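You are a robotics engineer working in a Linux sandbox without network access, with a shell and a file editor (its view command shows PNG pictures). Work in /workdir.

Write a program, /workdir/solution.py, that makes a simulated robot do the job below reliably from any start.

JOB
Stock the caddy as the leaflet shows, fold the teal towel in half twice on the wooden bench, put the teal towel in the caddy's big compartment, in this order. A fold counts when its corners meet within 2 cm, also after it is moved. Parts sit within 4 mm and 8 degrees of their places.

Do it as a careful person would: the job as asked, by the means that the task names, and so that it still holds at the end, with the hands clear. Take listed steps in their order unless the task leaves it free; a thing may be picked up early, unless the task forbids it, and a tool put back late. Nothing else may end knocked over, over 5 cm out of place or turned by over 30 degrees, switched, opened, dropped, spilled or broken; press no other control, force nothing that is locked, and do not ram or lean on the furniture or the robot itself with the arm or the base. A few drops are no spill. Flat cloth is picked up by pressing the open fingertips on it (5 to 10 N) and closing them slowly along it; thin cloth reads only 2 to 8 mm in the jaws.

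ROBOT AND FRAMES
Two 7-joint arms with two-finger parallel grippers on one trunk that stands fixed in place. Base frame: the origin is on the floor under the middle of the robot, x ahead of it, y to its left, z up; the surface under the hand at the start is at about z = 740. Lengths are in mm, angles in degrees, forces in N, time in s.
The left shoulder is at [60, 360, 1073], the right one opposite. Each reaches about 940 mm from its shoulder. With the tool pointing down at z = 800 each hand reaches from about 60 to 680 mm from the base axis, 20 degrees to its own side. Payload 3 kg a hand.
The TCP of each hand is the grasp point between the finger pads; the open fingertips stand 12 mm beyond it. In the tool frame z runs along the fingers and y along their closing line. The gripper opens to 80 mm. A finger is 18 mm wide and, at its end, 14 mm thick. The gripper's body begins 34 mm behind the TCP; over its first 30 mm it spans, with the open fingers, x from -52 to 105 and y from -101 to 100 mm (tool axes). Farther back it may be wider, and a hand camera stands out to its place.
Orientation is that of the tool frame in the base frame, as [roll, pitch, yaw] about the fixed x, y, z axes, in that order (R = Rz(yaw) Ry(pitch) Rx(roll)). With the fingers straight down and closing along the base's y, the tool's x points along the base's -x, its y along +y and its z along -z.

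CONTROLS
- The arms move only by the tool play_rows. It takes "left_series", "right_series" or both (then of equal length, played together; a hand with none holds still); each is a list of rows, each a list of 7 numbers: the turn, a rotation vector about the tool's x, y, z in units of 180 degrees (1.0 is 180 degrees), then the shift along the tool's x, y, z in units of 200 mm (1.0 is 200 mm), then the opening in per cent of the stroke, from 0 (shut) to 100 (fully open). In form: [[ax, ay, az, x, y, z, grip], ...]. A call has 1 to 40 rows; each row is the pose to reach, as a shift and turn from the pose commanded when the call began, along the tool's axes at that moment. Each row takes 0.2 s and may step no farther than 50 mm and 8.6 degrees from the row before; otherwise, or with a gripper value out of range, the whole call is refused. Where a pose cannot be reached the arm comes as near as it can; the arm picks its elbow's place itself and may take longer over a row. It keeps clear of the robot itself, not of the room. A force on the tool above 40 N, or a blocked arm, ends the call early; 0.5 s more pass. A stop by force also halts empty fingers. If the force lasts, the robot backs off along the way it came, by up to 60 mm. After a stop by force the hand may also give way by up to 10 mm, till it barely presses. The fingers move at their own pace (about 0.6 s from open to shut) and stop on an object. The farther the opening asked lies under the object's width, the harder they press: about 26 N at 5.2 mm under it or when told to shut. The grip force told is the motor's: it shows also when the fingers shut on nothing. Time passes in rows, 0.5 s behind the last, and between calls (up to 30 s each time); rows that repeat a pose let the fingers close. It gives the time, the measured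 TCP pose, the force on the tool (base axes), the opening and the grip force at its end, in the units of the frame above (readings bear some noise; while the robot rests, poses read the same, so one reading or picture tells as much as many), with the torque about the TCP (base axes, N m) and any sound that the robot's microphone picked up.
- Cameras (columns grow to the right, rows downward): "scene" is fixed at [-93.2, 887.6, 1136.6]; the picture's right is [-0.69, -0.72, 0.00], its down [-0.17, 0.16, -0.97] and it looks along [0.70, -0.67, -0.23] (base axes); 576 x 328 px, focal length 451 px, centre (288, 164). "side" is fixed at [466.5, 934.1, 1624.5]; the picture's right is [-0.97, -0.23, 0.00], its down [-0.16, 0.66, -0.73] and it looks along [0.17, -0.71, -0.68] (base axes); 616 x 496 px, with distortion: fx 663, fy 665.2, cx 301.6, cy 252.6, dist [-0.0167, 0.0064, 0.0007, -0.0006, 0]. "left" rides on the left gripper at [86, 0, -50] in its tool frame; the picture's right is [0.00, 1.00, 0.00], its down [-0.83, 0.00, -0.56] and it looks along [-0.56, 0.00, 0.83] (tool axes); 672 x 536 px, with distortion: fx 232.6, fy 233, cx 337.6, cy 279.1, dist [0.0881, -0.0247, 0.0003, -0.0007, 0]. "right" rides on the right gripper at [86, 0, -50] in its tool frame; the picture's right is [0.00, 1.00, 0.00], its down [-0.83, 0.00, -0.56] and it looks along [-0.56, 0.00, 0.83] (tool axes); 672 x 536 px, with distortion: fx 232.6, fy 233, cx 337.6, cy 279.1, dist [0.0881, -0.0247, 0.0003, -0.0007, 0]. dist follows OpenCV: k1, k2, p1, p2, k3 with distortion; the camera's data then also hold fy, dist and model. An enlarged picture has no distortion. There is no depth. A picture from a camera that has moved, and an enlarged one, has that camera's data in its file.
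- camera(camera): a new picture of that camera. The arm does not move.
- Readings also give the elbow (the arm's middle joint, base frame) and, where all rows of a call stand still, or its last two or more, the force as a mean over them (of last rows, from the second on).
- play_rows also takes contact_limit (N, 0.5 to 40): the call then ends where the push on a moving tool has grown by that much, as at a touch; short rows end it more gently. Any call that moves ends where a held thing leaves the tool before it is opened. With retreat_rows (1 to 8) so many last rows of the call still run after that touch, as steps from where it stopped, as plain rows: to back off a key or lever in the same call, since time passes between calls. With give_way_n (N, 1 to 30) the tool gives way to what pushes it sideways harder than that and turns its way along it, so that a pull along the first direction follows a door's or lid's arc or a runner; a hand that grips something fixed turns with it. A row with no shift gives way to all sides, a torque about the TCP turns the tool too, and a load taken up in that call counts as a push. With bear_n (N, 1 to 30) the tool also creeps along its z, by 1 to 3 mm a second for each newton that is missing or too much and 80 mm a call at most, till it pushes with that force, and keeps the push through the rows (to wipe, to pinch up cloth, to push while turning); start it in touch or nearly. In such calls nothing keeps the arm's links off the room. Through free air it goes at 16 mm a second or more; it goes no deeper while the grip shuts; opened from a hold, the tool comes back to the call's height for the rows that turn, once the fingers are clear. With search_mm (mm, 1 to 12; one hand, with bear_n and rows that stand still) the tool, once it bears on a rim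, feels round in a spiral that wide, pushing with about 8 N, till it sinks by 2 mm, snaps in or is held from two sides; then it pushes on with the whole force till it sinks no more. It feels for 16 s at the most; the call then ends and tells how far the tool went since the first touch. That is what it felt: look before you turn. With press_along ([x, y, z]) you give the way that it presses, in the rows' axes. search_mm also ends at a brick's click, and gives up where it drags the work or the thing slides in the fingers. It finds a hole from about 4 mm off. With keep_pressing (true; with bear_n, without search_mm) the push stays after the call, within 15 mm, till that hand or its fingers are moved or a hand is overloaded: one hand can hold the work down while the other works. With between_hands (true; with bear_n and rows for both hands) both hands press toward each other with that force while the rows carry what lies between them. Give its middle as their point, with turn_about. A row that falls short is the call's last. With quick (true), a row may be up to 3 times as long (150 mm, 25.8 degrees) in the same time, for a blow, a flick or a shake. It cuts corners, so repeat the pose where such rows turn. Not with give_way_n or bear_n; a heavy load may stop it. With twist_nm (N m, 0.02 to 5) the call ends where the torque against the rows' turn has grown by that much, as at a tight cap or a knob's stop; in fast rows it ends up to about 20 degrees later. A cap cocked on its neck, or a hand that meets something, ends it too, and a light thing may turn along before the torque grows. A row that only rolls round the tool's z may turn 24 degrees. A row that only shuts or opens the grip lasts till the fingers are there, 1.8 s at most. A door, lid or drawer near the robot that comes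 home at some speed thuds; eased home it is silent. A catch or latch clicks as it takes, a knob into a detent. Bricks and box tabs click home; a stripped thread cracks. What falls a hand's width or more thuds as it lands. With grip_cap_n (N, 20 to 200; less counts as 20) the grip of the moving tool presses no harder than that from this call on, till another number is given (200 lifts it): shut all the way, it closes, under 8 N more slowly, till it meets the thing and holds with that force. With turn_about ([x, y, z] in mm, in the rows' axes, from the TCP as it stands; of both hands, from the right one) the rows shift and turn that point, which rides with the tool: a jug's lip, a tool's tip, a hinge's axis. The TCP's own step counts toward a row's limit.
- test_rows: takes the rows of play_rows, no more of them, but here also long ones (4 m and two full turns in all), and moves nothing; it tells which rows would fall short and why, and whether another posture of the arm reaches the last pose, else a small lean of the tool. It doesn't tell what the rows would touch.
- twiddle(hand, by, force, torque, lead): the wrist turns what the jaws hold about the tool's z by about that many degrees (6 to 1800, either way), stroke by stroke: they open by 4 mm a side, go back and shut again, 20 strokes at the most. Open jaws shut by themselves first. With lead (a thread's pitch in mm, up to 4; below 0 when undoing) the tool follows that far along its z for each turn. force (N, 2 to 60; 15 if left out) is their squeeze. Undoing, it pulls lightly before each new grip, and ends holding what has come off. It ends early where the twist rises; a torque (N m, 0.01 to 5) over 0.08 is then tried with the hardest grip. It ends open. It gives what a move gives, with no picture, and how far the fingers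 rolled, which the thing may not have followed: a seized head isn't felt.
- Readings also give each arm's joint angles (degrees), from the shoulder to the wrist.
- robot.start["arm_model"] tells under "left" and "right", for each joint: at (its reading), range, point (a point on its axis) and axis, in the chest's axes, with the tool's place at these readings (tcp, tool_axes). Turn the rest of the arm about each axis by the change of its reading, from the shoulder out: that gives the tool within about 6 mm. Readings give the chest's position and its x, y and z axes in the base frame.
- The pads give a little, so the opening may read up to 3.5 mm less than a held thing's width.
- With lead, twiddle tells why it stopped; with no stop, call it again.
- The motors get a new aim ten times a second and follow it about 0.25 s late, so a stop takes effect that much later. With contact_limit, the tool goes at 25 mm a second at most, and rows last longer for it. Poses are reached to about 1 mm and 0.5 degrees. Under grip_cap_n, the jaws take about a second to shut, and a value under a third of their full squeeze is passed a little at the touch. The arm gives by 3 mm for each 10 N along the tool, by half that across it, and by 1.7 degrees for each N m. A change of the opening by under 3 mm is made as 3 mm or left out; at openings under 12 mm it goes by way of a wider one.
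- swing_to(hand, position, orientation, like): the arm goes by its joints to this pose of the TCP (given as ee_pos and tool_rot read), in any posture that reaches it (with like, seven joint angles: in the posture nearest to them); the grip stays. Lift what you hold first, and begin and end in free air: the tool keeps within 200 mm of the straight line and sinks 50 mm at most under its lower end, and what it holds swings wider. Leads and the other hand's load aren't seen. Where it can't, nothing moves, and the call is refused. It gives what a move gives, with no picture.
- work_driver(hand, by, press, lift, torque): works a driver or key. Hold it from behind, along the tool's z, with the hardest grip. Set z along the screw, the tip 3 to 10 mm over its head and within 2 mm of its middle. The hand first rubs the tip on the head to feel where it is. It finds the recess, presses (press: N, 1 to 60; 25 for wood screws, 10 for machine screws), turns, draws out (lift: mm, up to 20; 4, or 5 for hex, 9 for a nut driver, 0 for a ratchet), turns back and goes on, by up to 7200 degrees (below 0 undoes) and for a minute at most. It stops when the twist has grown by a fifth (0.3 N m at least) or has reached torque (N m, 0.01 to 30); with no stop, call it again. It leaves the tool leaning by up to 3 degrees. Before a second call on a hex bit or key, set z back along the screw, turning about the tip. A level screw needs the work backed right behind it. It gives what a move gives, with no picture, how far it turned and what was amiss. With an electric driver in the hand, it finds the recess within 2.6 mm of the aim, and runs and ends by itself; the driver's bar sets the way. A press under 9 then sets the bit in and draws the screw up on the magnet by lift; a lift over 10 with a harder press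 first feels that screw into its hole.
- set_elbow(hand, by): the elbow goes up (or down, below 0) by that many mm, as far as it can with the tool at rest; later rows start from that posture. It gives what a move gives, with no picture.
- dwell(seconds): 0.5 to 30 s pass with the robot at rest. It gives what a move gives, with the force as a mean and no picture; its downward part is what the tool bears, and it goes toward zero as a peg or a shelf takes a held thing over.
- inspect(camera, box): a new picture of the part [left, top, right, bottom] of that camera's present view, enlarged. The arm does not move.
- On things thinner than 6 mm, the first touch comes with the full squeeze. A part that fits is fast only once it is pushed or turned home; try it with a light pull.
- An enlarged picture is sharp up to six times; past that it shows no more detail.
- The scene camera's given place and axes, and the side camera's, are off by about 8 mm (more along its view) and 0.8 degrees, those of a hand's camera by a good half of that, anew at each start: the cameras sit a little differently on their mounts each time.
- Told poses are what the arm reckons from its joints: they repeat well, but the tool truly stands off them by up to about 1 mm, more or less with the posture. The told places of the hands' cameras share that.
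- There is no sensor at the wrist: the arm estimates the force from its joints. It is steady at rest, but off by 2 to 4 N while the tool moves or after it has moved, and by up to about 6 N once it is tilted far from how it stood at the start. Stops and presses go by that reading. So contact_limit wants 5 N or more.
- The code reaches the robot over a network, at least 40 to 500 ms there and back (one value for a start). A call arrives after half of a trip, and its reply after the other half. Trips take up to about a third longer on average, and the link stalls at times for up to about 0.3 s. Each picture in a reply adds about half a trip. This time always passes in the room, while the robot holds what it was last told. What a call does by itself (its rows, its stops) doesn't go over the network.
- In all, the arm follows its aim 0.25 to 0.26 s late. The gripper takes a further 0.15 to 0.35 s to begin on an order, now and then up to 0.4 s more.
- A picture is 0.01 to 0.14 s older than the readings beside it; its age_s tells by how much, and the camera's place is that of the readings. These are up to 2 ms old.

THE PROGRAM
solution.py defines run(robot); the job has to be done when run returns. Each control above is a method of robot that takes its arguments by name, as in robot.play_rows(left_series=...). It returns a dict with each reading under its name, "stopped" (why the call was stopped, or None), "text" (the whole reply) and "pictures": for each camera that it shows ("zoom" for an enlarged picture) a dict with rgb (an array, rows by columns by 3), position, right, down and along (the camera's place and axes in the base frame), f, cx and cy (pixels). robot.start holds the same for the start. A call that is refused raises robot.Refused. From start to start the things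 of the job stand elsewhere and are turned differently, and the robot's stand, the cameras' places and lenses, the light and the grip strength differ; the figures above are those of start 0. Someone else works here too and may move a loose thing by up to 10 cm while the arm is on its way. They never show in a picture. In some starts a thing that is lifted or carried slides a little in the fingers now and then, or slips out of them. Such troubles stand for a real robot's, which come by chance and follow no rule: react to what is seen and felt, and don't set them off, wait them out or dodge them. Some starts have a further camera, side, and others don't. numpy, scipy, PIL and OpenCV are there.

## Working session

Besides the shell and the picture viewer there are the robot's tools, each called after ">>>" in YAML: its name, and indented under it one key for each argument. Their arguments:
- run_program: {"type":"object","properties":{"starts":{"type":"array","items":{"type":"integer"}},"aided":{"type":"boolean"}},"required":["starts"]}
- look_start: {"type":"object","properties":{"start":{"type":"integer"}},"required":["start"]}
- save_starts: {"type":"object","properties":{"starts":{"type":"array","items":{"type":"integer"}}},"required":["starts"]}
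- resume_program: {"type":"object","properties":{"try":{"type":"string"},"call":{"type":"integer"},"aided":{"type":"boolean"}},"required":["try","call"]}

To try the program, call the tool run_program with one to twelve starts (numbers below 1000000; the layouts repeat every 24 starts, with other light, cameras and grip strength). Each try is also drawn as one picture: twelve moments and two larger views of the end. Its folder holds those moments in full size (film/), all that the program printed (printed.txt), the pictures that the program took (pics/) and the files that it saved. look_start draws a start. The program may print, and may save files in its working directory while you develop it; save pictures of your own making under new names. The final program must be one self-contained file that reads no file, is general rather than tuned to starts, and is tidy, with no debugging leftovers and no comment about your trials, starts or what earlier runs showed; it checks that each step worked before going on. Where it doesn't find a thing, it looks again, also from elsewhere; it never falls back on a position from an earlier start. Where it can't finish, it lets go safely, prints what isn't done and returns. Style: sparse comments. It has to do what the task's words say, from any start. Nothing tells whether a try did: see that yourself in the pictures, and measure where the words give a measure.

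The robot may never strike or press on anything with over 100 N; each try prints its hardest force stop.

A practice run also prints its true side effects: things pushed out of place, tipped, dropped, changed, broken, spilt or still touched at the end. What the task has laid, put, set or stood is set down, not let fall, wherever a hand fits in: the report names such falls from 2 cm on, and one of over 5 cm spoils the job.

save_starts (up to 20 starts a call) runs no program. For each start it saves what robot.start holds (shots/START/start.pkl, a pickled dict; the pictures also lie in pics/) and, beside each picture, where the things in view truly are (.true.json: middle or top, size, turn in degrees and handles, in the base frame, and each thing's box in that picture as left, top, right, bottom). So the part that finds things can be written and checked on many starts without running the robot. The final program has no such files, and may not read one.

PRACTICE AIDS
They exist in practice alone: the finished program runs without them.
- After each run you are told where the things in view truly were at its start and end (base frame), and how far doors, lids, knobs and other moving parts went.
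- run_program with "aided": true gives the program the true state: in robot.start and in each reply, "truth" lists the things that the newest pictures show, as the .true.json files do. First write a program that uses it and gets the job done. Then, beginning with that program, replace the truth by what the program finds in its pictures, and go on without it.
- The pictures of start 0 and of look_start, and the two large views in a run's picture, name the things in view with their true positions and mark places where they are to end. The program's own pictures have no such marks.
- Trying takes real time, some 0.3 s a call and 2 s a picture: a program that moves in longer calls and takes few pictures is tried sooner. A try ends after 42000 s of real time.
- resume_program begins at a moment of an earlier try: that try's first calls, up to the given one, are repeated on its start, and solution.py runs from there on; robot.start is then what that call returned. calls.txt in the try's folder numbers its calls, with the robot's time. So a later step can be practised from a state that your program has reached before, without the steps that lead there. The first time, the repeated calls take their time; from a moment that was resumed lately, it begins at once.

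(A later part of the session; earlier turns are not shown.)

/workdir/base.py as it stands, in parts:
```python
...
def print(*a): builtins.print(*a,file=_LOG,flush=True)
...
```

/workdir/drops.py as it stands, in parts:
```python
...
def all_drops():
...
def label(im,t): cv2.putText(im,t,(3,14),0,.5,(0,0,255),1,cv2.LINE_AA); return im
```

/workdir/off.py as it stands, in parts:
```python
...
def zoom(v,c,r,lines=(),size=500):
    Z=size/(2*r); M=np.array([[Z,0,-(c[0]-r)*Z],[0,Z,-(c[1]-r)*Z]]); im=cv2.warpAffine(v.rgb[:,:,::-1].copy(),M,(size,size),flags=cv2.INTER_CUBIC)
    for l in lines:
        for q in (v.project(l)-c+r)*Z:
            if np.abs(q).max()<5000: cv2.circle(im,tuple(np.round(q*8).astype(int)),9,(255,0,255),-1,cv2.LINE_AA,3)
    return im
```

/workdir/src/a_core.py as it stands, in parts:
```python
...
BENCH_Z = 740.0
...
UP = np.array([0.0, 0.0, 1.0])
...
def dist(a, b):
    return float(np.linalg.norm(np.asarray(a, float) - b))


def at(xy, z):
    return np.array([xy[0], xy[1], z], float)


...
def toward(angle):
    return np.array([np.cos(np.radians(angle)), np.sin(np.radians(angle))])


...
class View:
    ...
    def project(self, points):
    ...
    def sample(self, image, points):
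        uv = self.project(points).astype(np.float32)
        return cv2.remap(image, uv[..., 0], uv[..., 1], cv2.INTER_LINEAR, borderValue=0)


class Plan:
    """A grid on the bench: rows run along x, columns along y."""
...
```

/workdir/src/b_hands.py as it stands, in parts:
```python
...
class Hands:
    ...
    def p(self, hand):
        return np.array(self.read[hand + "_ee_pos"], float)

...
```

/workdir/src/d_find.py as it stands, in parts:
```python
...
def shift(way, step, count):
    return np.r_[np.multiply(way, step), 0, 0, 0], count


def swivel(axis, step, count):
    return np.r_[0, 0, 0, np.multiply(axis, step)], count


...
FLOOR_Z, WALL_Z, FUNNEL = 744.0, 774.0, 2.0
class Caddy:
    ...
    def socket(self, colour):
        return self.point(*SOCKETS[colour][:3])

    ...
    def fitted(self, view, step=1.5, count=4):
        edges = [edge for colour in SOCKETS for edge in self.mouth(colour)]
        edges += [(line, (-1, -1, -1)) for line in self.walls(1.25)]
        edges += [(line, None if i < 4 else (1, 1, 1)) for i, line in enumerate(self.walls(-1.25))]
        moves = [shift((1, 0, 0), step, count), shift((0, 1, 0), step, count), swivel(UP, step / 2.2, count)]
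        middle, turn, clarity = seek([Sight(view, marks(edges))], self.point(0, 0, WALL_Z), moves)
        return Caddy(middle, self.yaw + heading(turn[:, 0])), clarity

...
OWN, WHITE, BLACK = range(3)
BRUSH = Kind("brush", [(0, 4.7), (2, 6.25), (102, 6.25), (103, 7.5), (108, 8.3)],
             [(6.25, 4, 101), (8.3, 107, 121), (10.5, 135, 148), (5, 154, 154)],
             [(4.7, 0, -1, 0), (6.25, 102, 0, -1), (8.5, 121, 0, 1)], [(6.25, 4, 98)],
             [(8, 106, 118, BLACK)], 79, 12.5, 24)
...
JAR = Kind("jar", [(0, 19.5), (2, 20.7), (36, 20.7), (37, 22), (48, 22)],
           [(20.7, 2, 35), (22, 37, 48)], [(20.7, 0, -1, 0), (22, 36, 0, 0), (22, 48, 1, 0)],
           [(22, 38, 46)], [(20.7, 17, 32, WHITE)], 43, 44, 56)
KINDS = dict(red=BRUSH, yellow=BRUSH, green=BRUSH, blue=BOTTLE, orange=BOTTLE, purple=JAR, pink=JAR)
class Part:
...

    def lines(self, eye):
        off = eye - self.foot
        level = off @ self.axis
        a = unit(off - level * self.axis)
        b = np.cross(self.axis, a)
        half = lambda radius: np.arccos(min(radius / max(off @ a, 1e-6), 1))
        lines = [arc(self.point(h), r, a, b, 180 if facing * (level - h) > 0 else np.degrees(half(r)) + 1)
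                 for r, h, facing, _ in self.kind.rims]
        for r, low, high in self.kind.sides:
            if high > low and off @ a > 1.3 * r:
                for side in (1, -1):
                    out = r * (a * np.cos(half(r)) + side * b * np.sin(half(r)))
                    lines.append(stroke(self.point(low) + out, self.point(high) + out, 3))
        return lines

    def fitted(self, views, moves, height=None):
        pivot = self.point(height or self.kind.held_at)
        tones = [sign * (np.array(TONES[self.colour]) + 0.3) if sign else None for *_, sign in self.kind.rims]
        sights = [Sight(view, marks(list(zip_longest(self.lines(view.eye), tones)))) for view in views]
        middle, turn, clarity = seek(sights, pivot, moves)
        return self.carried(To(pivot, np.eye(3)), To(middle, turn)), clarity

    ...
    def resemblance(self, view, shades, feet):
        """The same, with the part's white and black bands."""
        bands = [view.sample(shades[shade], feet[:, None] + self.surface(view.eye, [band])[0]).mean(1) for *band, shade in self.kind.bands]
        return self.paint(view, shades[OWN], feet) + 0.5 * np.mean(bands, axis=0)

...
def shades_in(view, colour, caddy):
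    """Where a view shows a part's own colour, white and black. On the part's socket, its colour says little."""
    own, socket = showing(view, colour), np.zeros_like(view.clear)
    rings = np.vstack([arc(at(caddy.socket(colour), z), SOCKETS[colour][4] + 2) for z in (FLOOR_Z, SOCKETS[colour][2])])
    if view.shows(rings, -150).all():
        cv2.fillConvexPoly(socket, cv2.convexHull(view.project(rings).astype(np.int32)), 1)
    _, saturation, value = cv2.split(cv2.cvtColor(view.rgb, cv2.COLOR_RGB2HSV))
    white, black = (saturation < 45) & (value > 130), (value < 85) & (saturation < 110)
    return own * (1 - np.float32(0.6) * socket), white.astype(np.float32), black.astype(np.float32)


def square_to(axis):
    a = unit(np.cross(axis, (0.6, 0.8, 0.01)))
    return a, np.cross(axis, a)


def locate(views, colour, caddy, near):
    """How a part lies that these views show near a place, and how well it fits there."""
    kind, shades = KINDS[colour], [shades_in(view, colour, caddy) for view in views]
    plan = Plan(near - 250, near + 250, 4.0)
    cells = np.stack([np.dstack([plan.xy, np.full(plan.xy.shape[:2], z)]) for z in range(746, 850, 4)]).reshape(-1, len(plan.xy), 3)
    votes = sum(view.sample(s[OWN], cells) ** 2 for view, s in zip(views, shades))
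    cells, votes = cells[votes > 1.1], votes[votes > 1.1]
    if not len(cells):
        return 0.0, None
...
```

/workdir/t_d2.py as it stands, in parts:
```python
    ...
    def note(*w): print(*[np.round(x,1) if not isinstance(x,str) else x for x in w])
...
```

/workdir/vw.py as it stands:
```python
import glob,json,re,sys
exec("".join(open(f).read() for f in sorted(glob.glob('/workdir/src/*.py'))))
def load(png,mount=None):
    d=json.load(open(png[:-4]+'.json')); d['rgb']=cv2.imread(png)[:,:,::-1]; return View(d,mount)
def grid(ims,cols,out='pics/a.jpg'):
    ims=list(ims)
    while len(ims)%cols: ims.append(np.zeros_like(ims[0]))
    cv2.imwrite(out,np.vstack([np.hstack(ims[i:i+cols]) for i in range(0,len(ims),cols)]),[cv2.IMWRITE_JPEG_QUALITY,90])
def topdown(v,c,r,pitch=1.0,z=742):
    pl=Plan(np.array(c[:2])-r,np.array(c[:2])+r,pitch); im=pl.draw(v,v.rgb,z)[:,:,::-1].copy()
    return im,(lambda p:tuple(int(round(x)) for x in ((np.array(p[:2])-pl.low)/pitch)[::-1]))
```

```bash
cd /workdir; cat drops.py t_d2.py t_d0.py off.py q21.py
```

```text
exec(open('/workdir/off.py').read())
def mkview(d):
    v=View.__new__(View); v.__dict__.update(d); v.known_slopes={}; v.rgb=np.ascontiguousarray(v.rgb[...,:3].astype(np.uint8)); return v
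def all_drops():
    out=[]
    for f in sorted(glob.glob('runs/057_*/drops.pkl'),key=lambda f:int(f.split('start')[1].split('/')[0])):
        for d in pickle.load(open(f,'rb')):
            d['run']=f.split('start')[1].split('/')[0]
            for k in ('first','second'):
                d[k+'_poses']=[To(p,R) for _,p,R in d[k]]; d[k]=[mkview(v) for v,_,_ in d[k]]
            d['caddy']=Caddy(*d['caddy']); out.append(d)
    return out
def label(im,t): cv2.putText(im,t,(3,14),0,.5,(0,0,255),1,cv2.LINE_AA); return im
exec(open('drops.py').read())
import time
cv2.setNumThreads(1)
D=all_drops(); CEN={"brush": 77, "bottle": 61, "jar": 24}
idx=[int(a) for a in sys.argv[2:]]
if len(idx)==1 and idx[0]<0: idx=range(-idx[0]-1,len(D),2)
else:
    def note(*w): print(*[np.round(x,1) if not isinstance(x,str) else x for x in w])
for i in idx:
    d=D[i]; t=d['truth']; t0=time.time(); which=sys.argv[1] if d[sys.argv[1]] else 'first'
    sc,p=locate(d[which],d['colour'],d['caddy'],d['lost'][:2] if which=='first' else np.array(t['centre'][:2]))
    if p is None: print(i,d['colour'],'NONE'); continue
    c=p.point(CEN[p.kind.name]); tl=np.degrees(np.arccos(p.axis[2]))
    print(i,d['colour'],len(d[which]),'score %.2f'%sc,'err %.1f'%dist(c,t['centre']),'tilt %.0f/%d'%(tl,t['tilt']),'%.0fs'%(time.time()-t0),flush=True)
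    pickle.dump((p.foot,p.axis),open(f'/tmp/loc{i}.pkl','wb'))
exec(open('drops.py').read())
D=all_drops(); ims=[]
for i,d in enumerate(D):
    t=d['truth']
    if not t or t['centre'][2]<700: continue
    vs=d['second'] or d['first']; c=np.array(t['centre'])
    v=max(vs,key=lambda v:(v.eye-c)[2]/dist(v.eye,c)-2*(v.project(c)[1]>350))
    ims.append(label(zoom(v,v.project(c),85*v.f[0]/((c-v.eye)@v.axes[:,2]),size=220),f"{i} s{d['run']} {d['colour']} {t['tilt']}"))
grid(ims,9)
exec(open('/workdir/vw.py').read())
from tl import truth
import pickle,os
np.set_printoptions(precision=2,suppress=True,linewidth=170)
def cal(run,hand='left'):
    f=f'runs/{run}/cal_{hand}.pkl'
    if not os.path.exists(f):
        s=int(run.split('start')[1])%24; T=truth(s); c=Caddy(T['grey caddy']['centre'],T['grey caddy']['yaw'])
        fs=sorted(glob.glob(f'runs/{run}/pics/*_{hand}.png'))[2:6]
        m,c,miss=find_mount([load(x) for x in fs],c); pickle.dump((m,c.xy,c.yaw),open(f,'wb'))
    m,xy,yaw=pickle.load(open(f,'rb')); return m,Caddy(xy,yaw)
def tcp(v):
    A=np.array([[0,1,0],[-0.83,0,-0.56],[-0.56,0,0.83]],float).T; A=Rotation.from_matrix(A).as_matrix()
    R=v.told_axes@A.T; return To(v.told_at-R@CAMERA_AT,R)
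def edge_off(v,p,n,span=2.5):
    t=np.arange(-span,span+.01,.05); prof=v.sample(cv2.GaussianBlur(v.rgb.astype(np.float32),(0,0),.6),(p+t[:,None]*n)[None])[0]
    g=ndimage.gaussian_filter1d(np.linalg.norm(np.gradient(prof,axis=0),axis=1),5); return t[g.argmax()]
def zoom(v,c,r,lines=(),size=500):
    Z=size/(2*r); M=np.array([[Z,0,-(c[0]-r)*Z],[0,Z,-(c[1]-r)*Z]]); im=cv2.warpAffine(v.rgb[:,:,::-1].copy(),M,(size,size),flags=cv2.INTER_CUBIC)
    for l in lines:
        for q in (v.project(l)-c+r)*Z:
            if np.abs(q).max()<5000: cv2.circle(im,tuple(np.round(q*8).astype(int)),9,(255,0,255),-1,cv2.LINE_AA,3)
    return im
import pickle
def around(hands, xy, rec):
    hand = min(SHOULDER, key=lambda h: dist(SHOULDER[h][:2], xy) - 60 * (h == LEFT))
    make_way(hands, hand); s = 1 if hand == LEFT else -1
    for turn, tilt in ((60, -10), (0, -15), (-80, -10), (-180, -25)):
        try:
            hands.travel(hand, viewpoint(hand, at(xy, 760), 300, s * turn, tilt, 975), 975)
            hands.set_grip(hand, OPEN)
            v = hands.look(hand); rec.append((vars(v), hands.now(hand).p, hands.R(hand)))
            note("view", turn, v.eye - at(xy, 760))
        except Failed as e: note("VIEWFAIL", turn, e)
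def run(robot):
    global DEV_TOWEL
    DEV_TOWEL = False
    robot = Spy(robot); hands = Hands(robot)
    room = get_bearings(hands)
    rng = np.random.default_rng(int(hands.mount[LEFT][0] * 1e6) % 100000)
    find_parts(hands, room, KINDS); draw_caddy_near(hands, room)
    par = rng.integers(2); out = []
    for i, colour in enumerate(stocking_order(room.caddy)):
        try:
            if (i + par) % 2 and colour != "pink":
                seat(hands, room, colour); continue
            part = room.parts[colour]
            hand, grasp, stop = choose_move(hands, room, part, [])
            make_way(hands, hand)
            held = grasp and pick(hands, hand, part, grasp)
            if not held: continue
            now = hands.now(hand); foot = room.seated(colour).foot if stop is None else stop
            for _, place in placings(hand, room, held.part, foot)[:8]:
                lowered = held.part.carried(TOOL, place).foot[2] - foot[2]
                path = route(hand, now, To(place.p + (SOCKETS[colour][2] - FLOOR_Z + 28 - lowered) * UP, place.R), OVER_ALL_Z + part.kind.held_at)
                if hands.can(hand, path): break
            steps = hands.steps({hand: path}, 36, 7.5)[hand]
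            k = min(int(len(steps) * rng.uniform(0.1, 1.15)), len(steps) - 1)
            for w in steps[max(k - 2, 0):]: w.grip = part.kind.opening
            hands.go(hand, *steps[:k + 1], To(), To(), To(), step=50, turn=8.5)
            hands.robot.dwell(seconds=1.5)
            lost = held.part.carried(TOOL, hands.now(hand)).point(40)
            del room.parts[colour]
            hands.rise(hand, 1000)
            first, second = [], []
            name = colour + " " + part.kind.name; robot.truth.pop(name, None)
            around(hands, lost[:2], first); robot.camera(camera="scene")
            t = robot.truth.get(name)
            if t and dist(t["centre"][:2], lost[:2]) > 90 and t["centre"][2] > 700: around(hands, np.array(t["centre"][:2]), second)
            t = robot.truth.get(name)
            note("DROP", colour, k, "of", len(steps), "lost", lost, "->", t and t["centre"], t and t["tilt"], "in caddy", t and (np.array(t["centre"][:2]) - room.caddy.xy) @ about("z", room.caddy.yaw)[:2, :2])
            out.append(dict(colour=colour, lost=lost, truth=t, first=first, second=second, caddy=(room.caddy.xy, room.caddy.yaw), stocked=list(room.stocked), corner=room.corner,
                            parts={c: (p.foot, p.axis) for c, p in room.parts.items()}, call=robot.n, all=dict(robot.truth)))
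            pickle.dump(out, open("drops.pkl", "wb"))
        except (Failed, robot.Refused) as e:
            note("FAILED", colour, e)
```

```bash
cd /workdir; cat vw.py; cat > t_d3.py <<'EOF'
exec(open('drops.py').read())
D=all_drops(); ims=[]
for i in map(int,sys.argv[1:]):
    d=D[i]; t=d['truth']; c=np.array(t['centre']); p=Part(d['colour'],*pickle.load(open(f'/tmp/loc{i}.pkl','rb')))
    vs=d['second'] or d['first']
    for k in range(4):
        if k<len(vs):
            v=vs[k]; ims.append(label(zoom(v,v.project(c),85*v.f[0]/((c-v.eye)@v.axes[:,2]),p.lines(v.eye) if k%2==0 else (),size=220),f"{i} s{d['run']} {d['colour']} {t['tilt']}"))
        else: ims.append(np.zeros((220,220,3),np.uint8))
grid(ims,8)
EOF
python3 t_d3.py 7 11 15 18 19 20 22 27 31 32 35 43 44 5; ls -la /tmp/g.png /tmp/*.png | tail -5
```

```text
import glob,json,re,sys
exec("".join(open(f).read() for f in sorted(glob.glob('/workdir/src/*.py'))))
def load(png,mount=None):
    d=json.load(open(png[:-4]+'.json')); d['rgb']=cv2.imread(png)[:,:,::-1]; return View(d,mount)
def grid(ims,cols,out='pics/a.jpg'):
    ims=list(ims)
    while len(ims)%cols: ims.append(np.zeros_like(ims[0]))
    cv2.imwrite(out,np.vstack([np.hstack(ims[i:i+cols]) for i in range(0,len(ims),cols)]),[cv2.IMWRITE_JPEG_QUALITY,90])
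def topdown(v,c,r,pitch=1.0,z=742):
    pl=Plan(np.array(c[:2])-r,np.array(c[:2])+r,pitch); im=pl.draw(v,v.rgb,z)[:,:,::-1].copy()
    return im,(lambda p:tuple(int(round(x)) for x in ((np.array(p[:2])-pl.low)/pitch)[::-1]))ls: cannot access '/tmp/g.png': No such file or directory
ls: cannot access '/tmp/*.png': No such file or directory
```

View /workdir/pics/a.jpg

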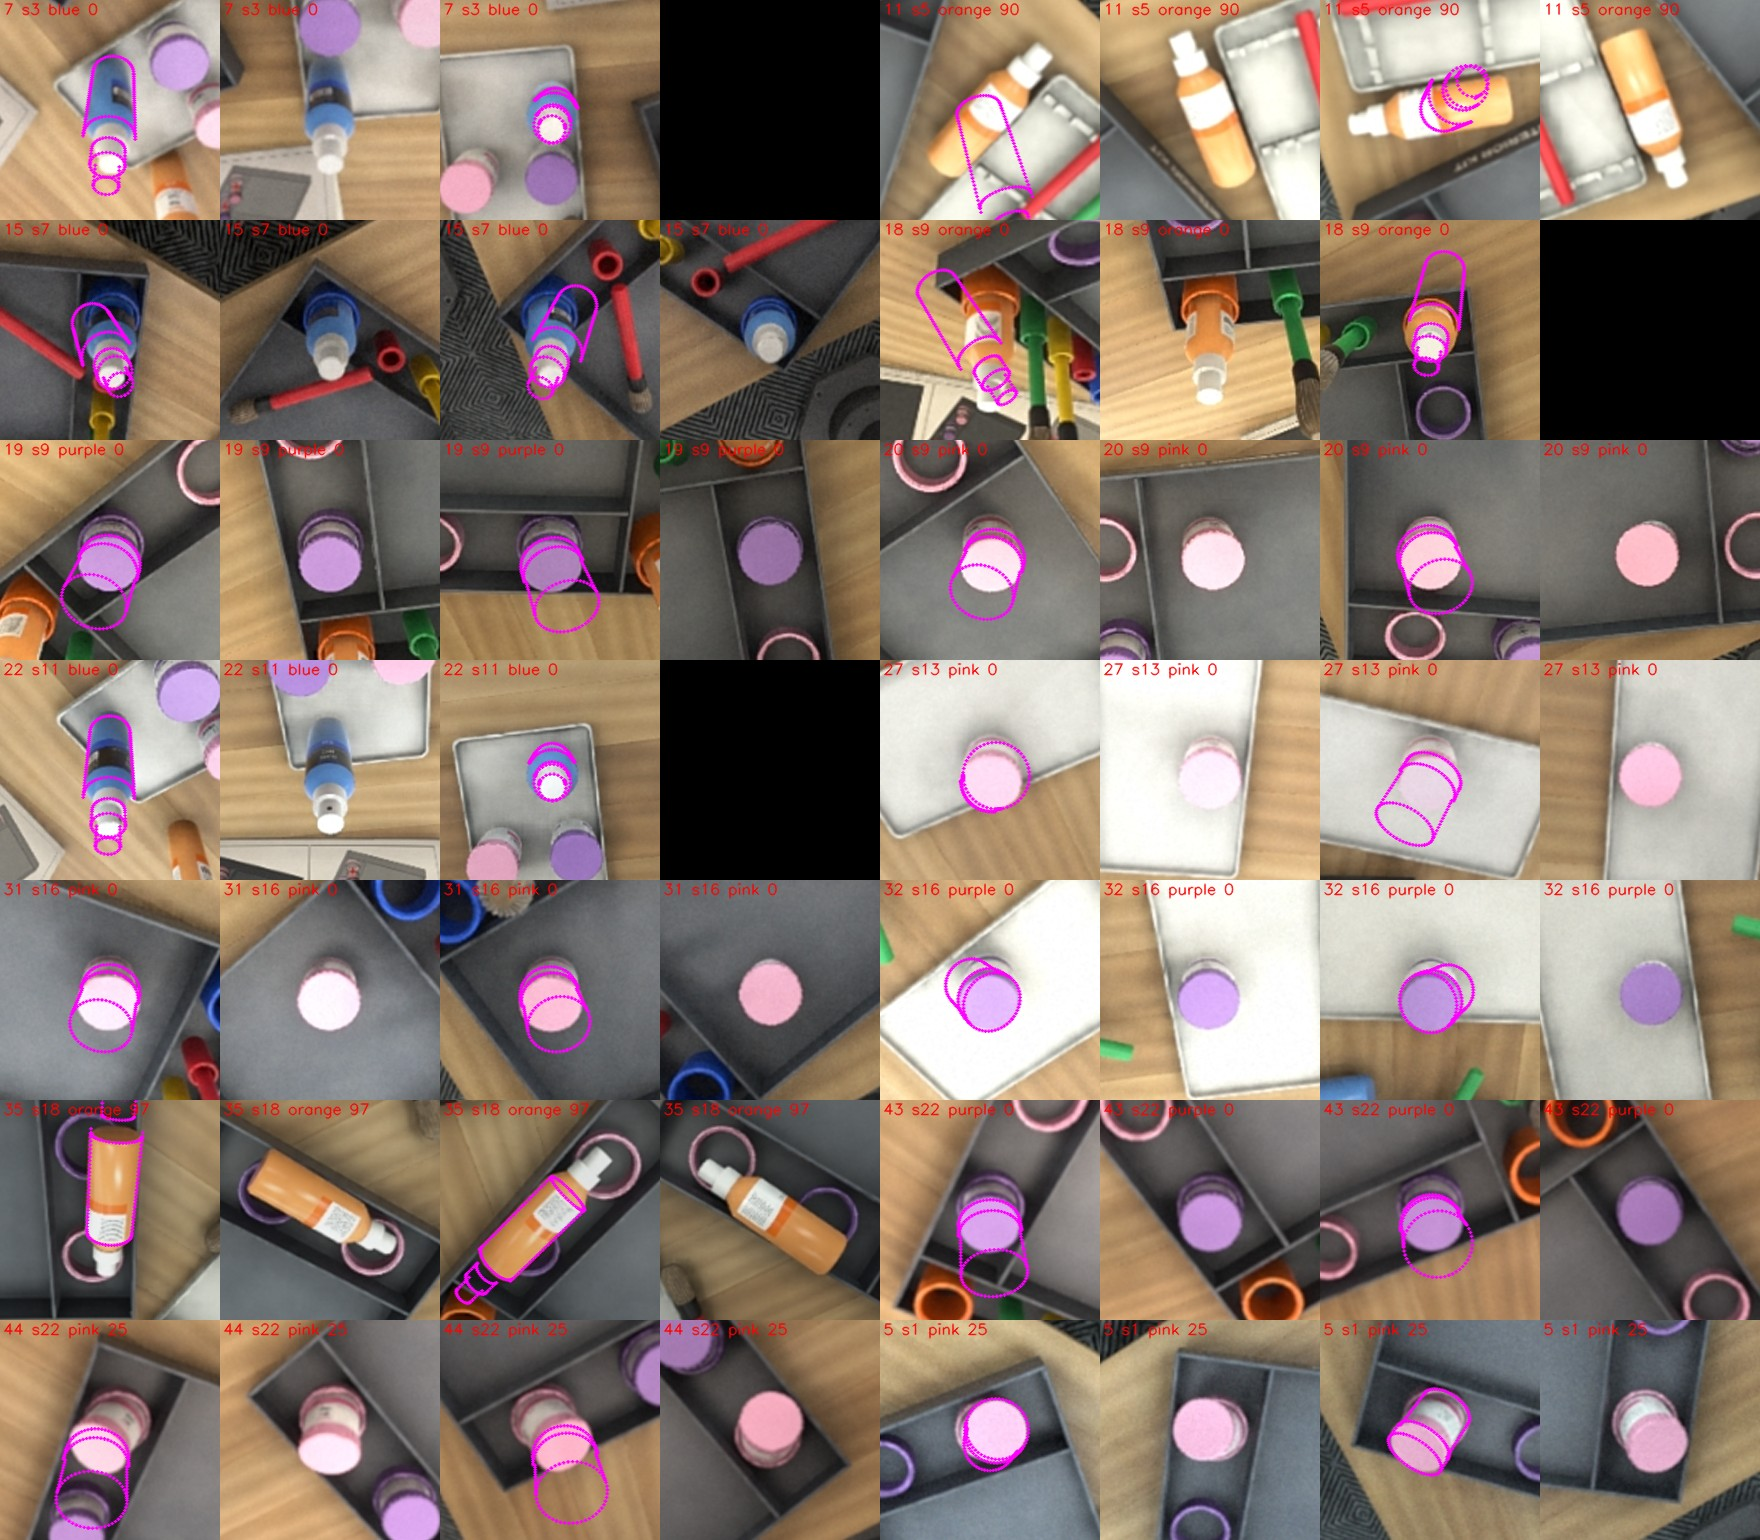

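```bash
cd /workdir; python3 t_d2.py second 11 35 44 15; cat > t_d4.py <<'EOF'
exec(open('drops.py').read())
D=all_drops(); ims=[]
for i in map(int,sys.argv[1:]):
    d=D[i]; t=d['truth']; c=np.array(t['centre'])
    vs=d['second'] or d['first']
    for v in vs[:3]:
        s=shades_in(v,d['colour'],d['caddy']); w=copy(v); w.rgb=(np.dstack(s)*255).astype(np.uint8)
        for x in (v,w): ims.append(zoom(x,v.project(c),85*v.f[0]/((c-v.eye)@v.axes[:,2]),size=220))
grid(ims,6)
EOF
python3 t_d4.py 11 35 25 2 30 44
```

```text
  guess 6.8 [676.9 125.3 761. ] [-9.8  2.  -0.2] 15.7 6.2
  guess 6.6 [631.8  88.9 768.1] [ 2.7  9.5 -1.8] 11.5 5.4
  guess 6.4 [650.4  95.5 754.2] [-6.7  7.4 -0.1] 11.1 4.5
  guess 6.1 [608.  109.  784.9] [ 8.   4.9 -3.5] 11.9 2.3
  guess 6.0 [647.3 135.6 747.8] [-5.3  8.5  0.6] 11.0 2.2
11 orange 4 score 2.20 err 9.9 tilt 91/90 3s
  guess 11.1 [614.8  18.2 785.4] [ 8.7  4.9 -0.2] 14.1 8.0
  guess 10.8 [637.3  27.3 781.9] [ 8.5  5.2 -0.8] 19.7 11.3
  guess 9.8 [616.7  27.6 817.5] [ 7.5  2.6 -6.1] 13.2 8.7
  guess 9.8 [629.1  22.4 753.7] [7.8 4.9 3.9] 12.8 7.5
  guess 9.2 [712.3  69.8 762.3] [-8.4 -4.4  3.2] 16.5 8.0
35 orange 4 score 3.10 err 0.4 tilt 95/97 4s
  guess 9.5 [652.2  34.4 855.6] [ -0.5  -0.2 -10. ] 15.3 9.0
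  guess 8.8 [618.7  42.3 779.6] [ 9.2 -2.4  3.1] 13.3 6.8
  guess 8.3 [656.5   8.9 825.6] [-1.7  7.6 -6.3] 12.9 6.8
  guess 8.3 [618.3  54.3 814.6] [ 7.8 -4.8 -4. ] 13.6 7.5
  guess 8.2 [632.1  51.9 759.4] [ 4.2 -4.5  7.9] 16.4 5.6
44 pink 4 score 2.42 err 58.5 tilt 177/25 2s
  guess 5.5 [618.8 105.2 768.2] [-4.8 -2.   8.5] 12.5 3.9
  guess 5.0 [579.2 130.2 755.8] [-1.1 -4.8  8.7] 12.0 4.8
  guess 5.0 [527.9  75.6 745.5] [4.8 1.1 8.7] 12.2 4.1
  guess 4.7 [591.9  76.8 759.1] [-2.4  0.8  9.7] 12.5 5.8
  guess 4.3 [585.8  54.6 750.2] [-1.4  2.5  9.6] 12.2 3.6
15 blue 4 score 1.83 err 15.7 tilt 14/0 4s
```

View /workdir/pics/a.jpg

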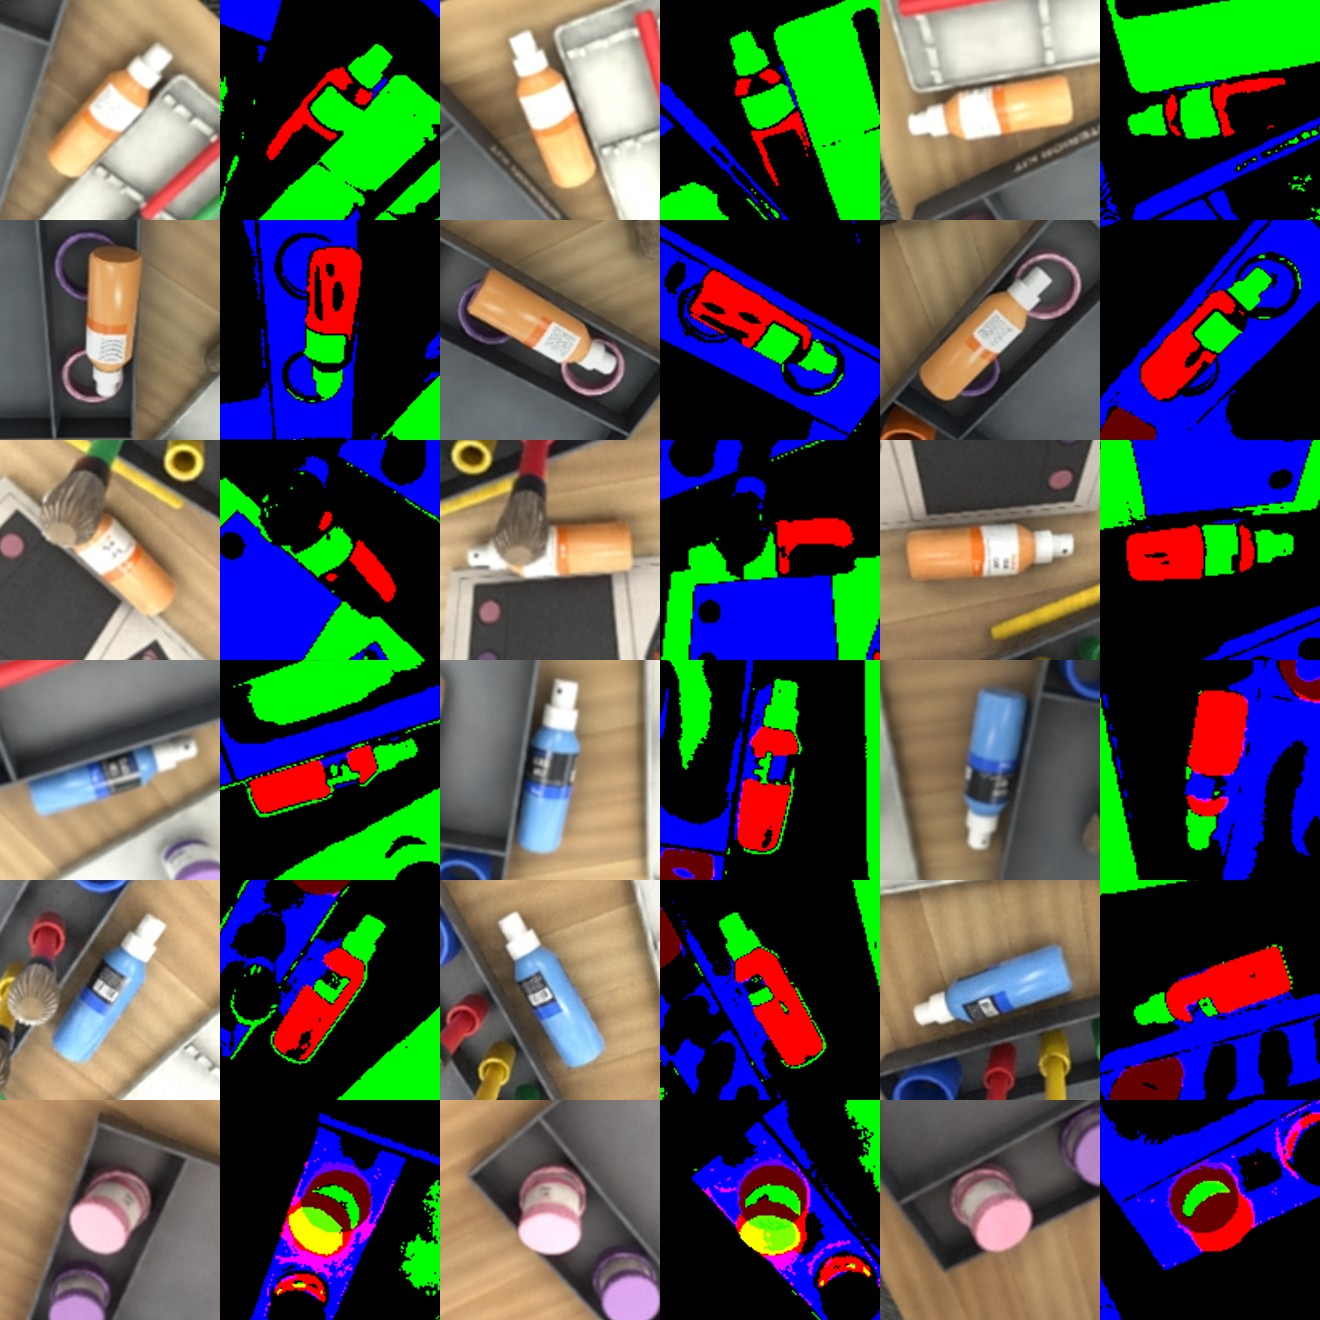

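```bash
cd /workdir; cat > t_d5.py <<'EOF'
exec(open('drops.py').read())
D=all_drops()
for i,d in enumerate(D):
    if i%3 and d['colour']!='orange': continue
    v=d['first'][1]
    h,s,val=cv2.split(cv2.cvtColor(cv2.GaussianBlur(v.rgb,(0,0),.7),cv2.COLOR_RGB2HSV_FULL)); h=h*(360/256)
    wood=(h>15)&(h<50)&(s>50)
    o=''
    if d['colour']=='orange' and d['truth']:
        for v in (d['second'] or d['first']):
            hh,ss,vv=cv2.split(cv2.cvtColor(cv2.GaussianBlur(v.rgb,(0,0),.7),cv2.COLOR_RGB2HSV_FULL))
            u,w=np.round(v.project(np.array(d['truth']['centre']))).astype(int); sl=np.s_[w-30:w+30,u-30:u+30]
            m=(vv[sl]>200)&(ss[sl]>60)
            if m.sum()>20: o+=' | h%s s%s v%s'%(np.percentile(hh[sl][m]*1.406,[10,90]).round(),np.percentile(ss[sl][m],[10,90]).round(),np.percentile(vv[sl][m],[10,90]).round())
    print(i,d['run'],'wood h',np.percentile(h[wood],[2,50,98]).round(),'s',np.percentile(s[wood],[2,50,98]),'v',np.percentile(val[wood],[2,50,90,98]),o)
EOF
python3 t_d5.py
```

```text
0 0 wood h [27. 35. 44.] s [ 57.  98. 136.] v [ 92. 194. 229. 243.] 
3 0 wood h [31. 35. 42.] s [ 62. 100. 166.] v [100. 204. 224. 239.] 
6 3 wood h [17. 32. 37.] s [ 64. 104. 212.] v [ 65. 172. 193. 215.] 
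9 5 wood h [18. 35. 45.] s [ 65. 100. 197.] v [ 88. 224. 247. 254.] 
11 5 wood h [30. 37. 46.] s [ 63. 101. 167.] v [103. 218. 246. 255.]  | h[28. 42.] s[ 91. 157.] v[221. 255.] | h[28. 42.] s[104. 158.] v[234. 255.] | h[27. 45.] s[ 84. 158.] v[229. 255.] | h[28. 44.] s[ 84. 158.] v[231. 255.]
12 5 wood h [21. 37. 42.] s [ 65. 101. 177.] v [ 95. 212. 239. 254.] 
15 7 wood h [18. 32. 38.] s [ 62. 106. 211.] v [ 55. 169. 196. 221.] 
18 9 wood h [27. 35. 45.] s [ 52. 113. 160.] v [ 85. 201. 240. 254.]  | h[28. 37.] s[103. 166.] v[205. 233.] | h[27. 35.] s[100. 175.] v[207. 240.] | h[25. 31.] s[ 98. 167.] v[206. 233.]
21 11 wood h [20. 35. 38.] s [ 61.  94. 195.] v [ 65. 203. 225. 239.] 
24 13 wood h [27. 34. 45.] s [ 56.  96. 163.] v [108. 219. 249. 255.] 
25 13 wood h [25. 34. 42.] s [ 56.  95. 149.] v [107. 211. 240. 247.]  | h[27. 41.] s[ 86. 163.] v[218. 255.] | h[25. 38.] s[ 89. 165.] v[217. 255.] | h[24. 28.] s[117. 195.] v[212. 252.]
27 13 wood h [27. 34. 41.] s [ 63.  98. 152.] v [102. 218. 239. 250.] 
30 16 wood h [30. 35. 42.] s [ 61. 100. 116.] v [ 97. 202. 230. 244.] 
33 18 wood h [18. 37. 39.] s [ 67.  97. 201.] v [ 69. 173. 189. 201.] 
35 18 wood h [21. 38. 39.] s [ 62.  96. 177.] v [ 69. 168. 187. 204.]  | h[24. 32.] s[101. 164.] v[209. 232.] | h[24. 31.] s[105. 160.] v[206. 234.] | h[25. 32.] s[ 97. 159.] v[206. 222.] | h[22. 30.] s[103. 197.] v[202. 217.]
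36 18 wood h [25. 37. 41.] s [ 66.  98. 180.] v [ 72. 166. 191. 209.] 
39 20 wood h [25. 35. 48.] s [ 61. 104. 154.] v [104. 231. 253. 255.] 
40 20 wood h [27. 35. 46.] s [ 59. 104. 146.] v [ 98. 217. 251. 255.]  | h[22. 38.] s[ 81. 178.] v[210. 254.] | h[27. 34.] s[ 84. 164.] v[208. 251.] | h[28. 31.] s[ 93. 172.] v[206. 241.]
42 22 wood h [25. 31. 44.] s [ 53. 109. 124.] v [104. 239. 255. 255.]  | h[25. 34.] s[ 98. 167.] v[214. 254.] | h[25. 35.] s[ 93. 174.] v[214. 255.] | h[25. 28.] s[ 87. 164.] v[209. 251.]
```

```bash
cd /workdir; python3 - <<'EOF'
s=open('src/d_find.py').read()
i=s.index('def locate(views')
s=s[:i]+'''def guesses_at(colour, cells):
    """Ways for a part to stand, lean or lie with its coloured band at these points: each an axis and places of the foot."""
    kind = KINDS[colour]
    radius, low, high = kind.painted[0]
    slopes = range(-90, 91, 15) if kind is JAR else (-30, -20, -10, 0, 10, 20, 30, 45, 60, 75, 90)
    for slope in np.radians(slopes):
        for angle in np.linspace(0, 360, int(np.cos(slope) * (24 if kind is JAR else 40)) + 1, endpoint=False):
            axis = at(toward(angle) * np.cos(slope), np.sin(slope))
            feet = cells - (low + high) / 2 * axis
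            lowest = feet[:, 2] + Part(colour, np.zeros(3), axis).lowest()
            rests = (lowest > BENCH_Z - 8) & (lowest < (FLOOR_Z + 8 if abs(axis[2]) > 0.95 else WALL_Z + 14))
            if rests.any():
                yield axis, feet[rests]


def locate(views, colour, caddy, near):
    """How a part stands, leans or lies that these views show near a place, and how well it fits there."""
    kind, shades = KINDS[colour], [shades_in(view, colour, caddy) for view in views]
    plan = Plan(near - 250, near + 250, 4.0)
    cells = np.stack([np.dstack([plan.xy, np.full(plan.xy.shape[:2], z)]) for z in range(746, 850, 4)]).reshape(-1, len(plan.xy), 3)
    votes = sum(view.sample(s[OWN], cells) ** 2 for view, s in zip(views, shades))
    cells, votes = cells[votes > 1.1], votes[votes > 1.1]
    cells = cells[np.argsort(-votes)[:max(400, (votes > 2.5).sum())]]
    cells = cells[::len(cells) // 400 + 1]

    def likeness(part, feet):
        return np.mean([part.resemblance(view, s, feet) for view, s in zip(views, shades)], axis=0)

    def likeliest(axis, feet):
        scores = likeness(Part(colour, np.median(feet, 0), axis), feet)
        return scores.max(), Part(colour, feet[scores.argmax()], axis)

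    standing, tried, fits = [Part(colour, at(caddy.socket(colour), FLOOR_Z))], [], []
    if len(cells) and kind is not BRUSH:
        standing.append(likeliest(UP, cells * (1, 1, 0) + (FLOOR_Z - 1) * UP)[1])
    for part, step in zip(standing, (0.7, 2.0)):
        part, clarity = part.fitted(views, [shift(way, step, 4) for way in np.eye(3)[:2]])
        fits.append((clarity + 0.3, part))
    middle = np.mean(kind.painted[0][1:])
    for _, part in sorted((likeliest(*guess) for guess in guesses_at(colour, cells)), key=lambda g: -g[0]):
        if len(tried) < 6 and all(part.axis @ other.axis < 0.9 or dist(part.foot, other.foot) > 25 for other in tried):
            tried.append(part)
            for step, count in ((2.0, 3), (1.0, 2)):
                moves = [shift(way, step, count) for way in square_to(part.axis)] + [shift(part.axis, step, 2 * count)]
                part = part.fitted(views, moves, middle)[0]
                part, clarity = part.fitted(views, [swivel(way, 1.5 * step, 4) for way in square_to(part.axis)], middle)
            fits.append((clarity - abs(part.lowest() - FLOOR_Z) / 100, part))
    fits = [(score + float(likeness(part, part.foot[None])[0]), part) for score, part in fits]
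    for score, part in fits: note("  guess", part.foot, part.axis * 10, score * 10)
    return max(fits, key=lambda f: f[0])
'''
s=s.replace('''    def lines(self, eye):
''','''    def lowest(self):
        heights, radii = np.array(self.kind.profile).T
        return float((self.foot[2] + heights * self.axis[2] - radii * np.hypot(*self.axis[:2])).min())

    def lines(self, eye):
''')
s=s.replace('''    white, black = (saturation < 45) & (value > 130), (value < 85) & (saturation < 110)
    return own * (1 - np.float32(0.6) * socket), white''','''    white, black = (saturation < 45) & (value > 130), (value < 85) & (saturation < 110)
    own[(value < 130) & (saturation < 45)] = 0
    return own * (1 - np.float32(0.6) * socket), white''')
open('src/d_find.py','w').write(s)
EOF
(python3 t_d2.py second -1 > /tmp/a.txt &  python3 t_d2.py second -2 > /tmp/b.txt; wait); sort -n /tmp/a.txt /tmp/b.txt
```

```text
0 green 3 score 3.01 err 1.7 tilt 108/107 3s
1 red 4 score 3.59 err 2.0 tilt 104/104 4s
2 blue 3 score 2.84 err 3.3 tilt 90/90 3s
3 pink 3 score 2.40 err 1.1 tilt 0/88 2s
4 yellow 4 score 3.73 err 0.7 tilt 73/74 4s
5 pink 4 score 2.91 err 2.9 tilt 31/25 2s
6 yellow 4 score 3.29 err 3.3 tilt 97/92 4s
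7 blue 3 score 3.07 err 1.6 tilt 0/0 3s
8 pink 4 score 2.57 err 1.4 tilt 5/0 2s
9 red 4 score 3.47 err 2.0 tilt 90/90 3s
10 green 4 score 3.24 err 2.6 tilt 91/90 4s
11 orange 4 score 2.20 err 9.7 tilt 91/90 3s
12 pink 4 score 2.24 err 4.4 tilt 152/151 3s
13 green 4 score 3.25 err 0.7 tilt 90/90 3s
14 red 4 score 3.42 err 1.8 tilt 106/102 5s
15 blue 4 score 2.66 err 0.8 tilt 0/0 3s
16 purple 3 score 3.36 err 1.1 tilt 60/60 2s
17 red 4 score 3.01 err 1.1 tilt 88/88 2s
18 orange 3 score 2.57 err 0.3 tilt 0/0 4s
19 purple 4 score 2.82 err 0.3 tilt 0/0 2s
20 pink 4 score 3.96 err 1.0 tilt 0/0 3s
21 yellow 4 score 1.99 err 1095.2 tilt 0/88 2s
22 blue 3 score 3.28 err 1.6 tilt 0/0 4s
23 pink 3 score 3.08 err 2.7 tilt 81/88 1s
24 yellow 4 score 3.45 err 1.7 tilt 108/108 6s
25 orange 3 score 2.48 err 1.2 tilt 90/90 2s
26 purple 4 score 3.05 err 0.3 tilt 39/39 3s
27 pink 4 score 3.35 err 1.1 tilt 0/0 2s
28 green 4 score 2.85 err 3.9 tilt 83/86 6s
29 red 4 score 2.78 err 1.4 tilt 0/0 3s
30 blue 4 score 3.10 err 4.8 tilt 85/90 6s
31 pink 4 score 3.80 err 1.6 tilt 0/0 2s
32 purple 4 score 3.25 err 1.9 tilt 0/0 3s
33 red 4 score 3.24 err 2.2 tilt 89/88 3s
34 green 4 score 2.92 err 52.1 tilt 95/88 4s
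35 orange 4 score 2.97 err 0.5 tilt 95/97 5s
36 pink 4 score 3.58 err 1.2 tilt 93/96 3s
37 purple 4 score 3.50 err 0.3 tilt 90/88 2s
38 red 3 score 2.17 err 6.9 tilt 97/88 3s
39 green 4 score 3.26 err 1.8 tilt 89/88 3s
40 orange 3 score 3.42 err 2.1 tilt 0/0 2s
41 yellow 3 score 2.84 err 2.3 tilt 91/88 2s
42 orange 3 score 3.18 err 3.2 tilt 0/0 2s
43 purple 4 score 2.58 err 1.0 tilt 0/0 2s
44 pink 4 score 2.78 err 11.0 tilt 0/25 2s
```

```bash
cd /workdir; python3 t_d2.py second 3 34 38 44 11 8; python3 t_d3.py 3 34 38 44 11 30 8 12 21 6 23 28
```

```text
  guess [600.4  21.4 744. ] [ 0.  0. 10.] 15.5
  guess [858.3 380.6 743. ] [ 0.  0. 10.] 24.0
  guess [841.2 379.4 754.7] [9.6 0.7 2.5] 23.4
  guess [827.5 378.9 801.2] [ 7.1  0.3 -7. ] 21.0
  guess [820.8 375.9 770.7] [ 9.9  1.1 -1. ] 21.3
  guess [847.4 396.  766. ] [ 8.7 -4.9 -0.6] 18.5
  guess [853.6 347.7 798.3] [ 3.2  6.5 -6.9] 19.2
  guess [843.8 350.4 823.3] [ 3.2  4.8 -8.2] 14.8
3 pink 3 score 2.40 err 1.1 tilt 0/88 2s
  guess [623.8 -79.2 744. ] [ 0.  0. 10.] 19.6
  guess [ 790.2 -131.8  757. ] [-9.7  2.2 -0.8] 29.2
  guess [ 691.4 -104.3  753.3] [ 9.6 -2.6  0.1] 29.0
  guess [ 695.9 -102.6  787.7] [ 9.1 -2.8 -3. ] 24.4
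  guess [ 753.1 -125.6  726.4] [-8.3  2.2  5. ] 19.4
  guess [ 798.9 -136.1  773. ] [-9.5  2.5 -1.9] 23.1
  guess [ 701.9 -106.   744.4] [ 8.7 -3.5  3.4] 21.9
34 green 4 score 2.92 err 52.1 tilt 95/88 3s
  guess [863.8 131.9 744. ] [ 0.  0. 10.] 18.4
  guess [944.5 193.9 765.2] [-3.3 -9.3 -1.3] 21.7
  guess [909.1  96.7 750. ] [ 3.6  9.3 -0.1] 19.7
  guess [958.1 142.6 718.2] [-7.7 -1.9  6.1] 13.3
  guess [928.4 106.4 734.5] [-7.4  2.6  6.2] 13.7
  guess [920.5 110.8 734.7] [-6.9  0.8  7.2] 13.7
  guess [930.4 114.2 739.2] [-7.3  1.9  6.6] 15.8
38 red 3 score 2.17 err 6.9 tilt 97/88 2s
  guess [641.2  41.4 744. ] [ 0.  0. 10.] 13.8
  guess [649.1  34.4 743. ] [ 0.  0. 10.] 27.8
  guess [628.6  57.4 764.6] [ 5.2 -5.8  6.3] 21.2
  guess [633.1  51.4 786.3] [ 6.7 -6.9 -2.8] 17.5
  guess [629.6  49.5 758.2] [ 5.  -3.8  7.8] 24.5
  guess [654.4  61.3 766.5] [  0.8 -10.    0.4] 19.1
  guess [640.6  64.6 780.6] [ 2.7 -9.3  2.4] 17.5
  guess [658.9  22.3 828.6] [-2.1  3.1 -9.3] 20.0
44 pink 4 score 2.78 err 11.0 tilt 0/25 2s
  guess [ 650.7 -159.   744. ] [ 0.  0. 10.] 16.9
  guess [604.9 147.7 743. ] [ 0.  0. 10.] 17.9
  guess [676.9 125.4 761.1] [-9.8  2.1 -0.2] 22.0
  guess [620.1  89.4 763. ] [ 4.4  8.5 -2.8] 13.3
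  guess [655.7  99.2 751.6] [-7.2  6.9 -0.1] 15.2
  guess [670.1 134.7 787.9] [-8.4  1.9 -5.1] 14.4
  guess [668.7 143.9 766.4] [-7.6  6.5 -0.1] 15.0
  guess [678.1 164.3 764.1] [-9.9 -1.6 -0.5] 19.3
11 orange 4 score 2.20 err 9.7 tilt 91/90 4s
  guess [789.9 168.  744. ] [ 0.  0. 10.] 17.0
  guess [951.6 168.7 743. ] [ 0.  0. 10.] 19.0
  guess [786.8 303.1 793.3] [-0.2 -0.8 10. ] 25.7
  guess [788.8 297.3 792.3] [-0.7  0.6 10. ] 25.2
  guess [795.1 287.4 798.3] [-2.4  3.1  9.2] 23.6
  guess [779.2 307.1 795.9] [ 1.8 -1.9  9.7] 23.2
  guess [738.5 338.4 832.9] [ 7.  -6.5 -3. ] 16.0
  guess [778.1 286.9 797.5] [1.8 3.1 9.3] 23.5
8 pink 4 score 2.57 err 1.4 tilt 5/0 3s
```

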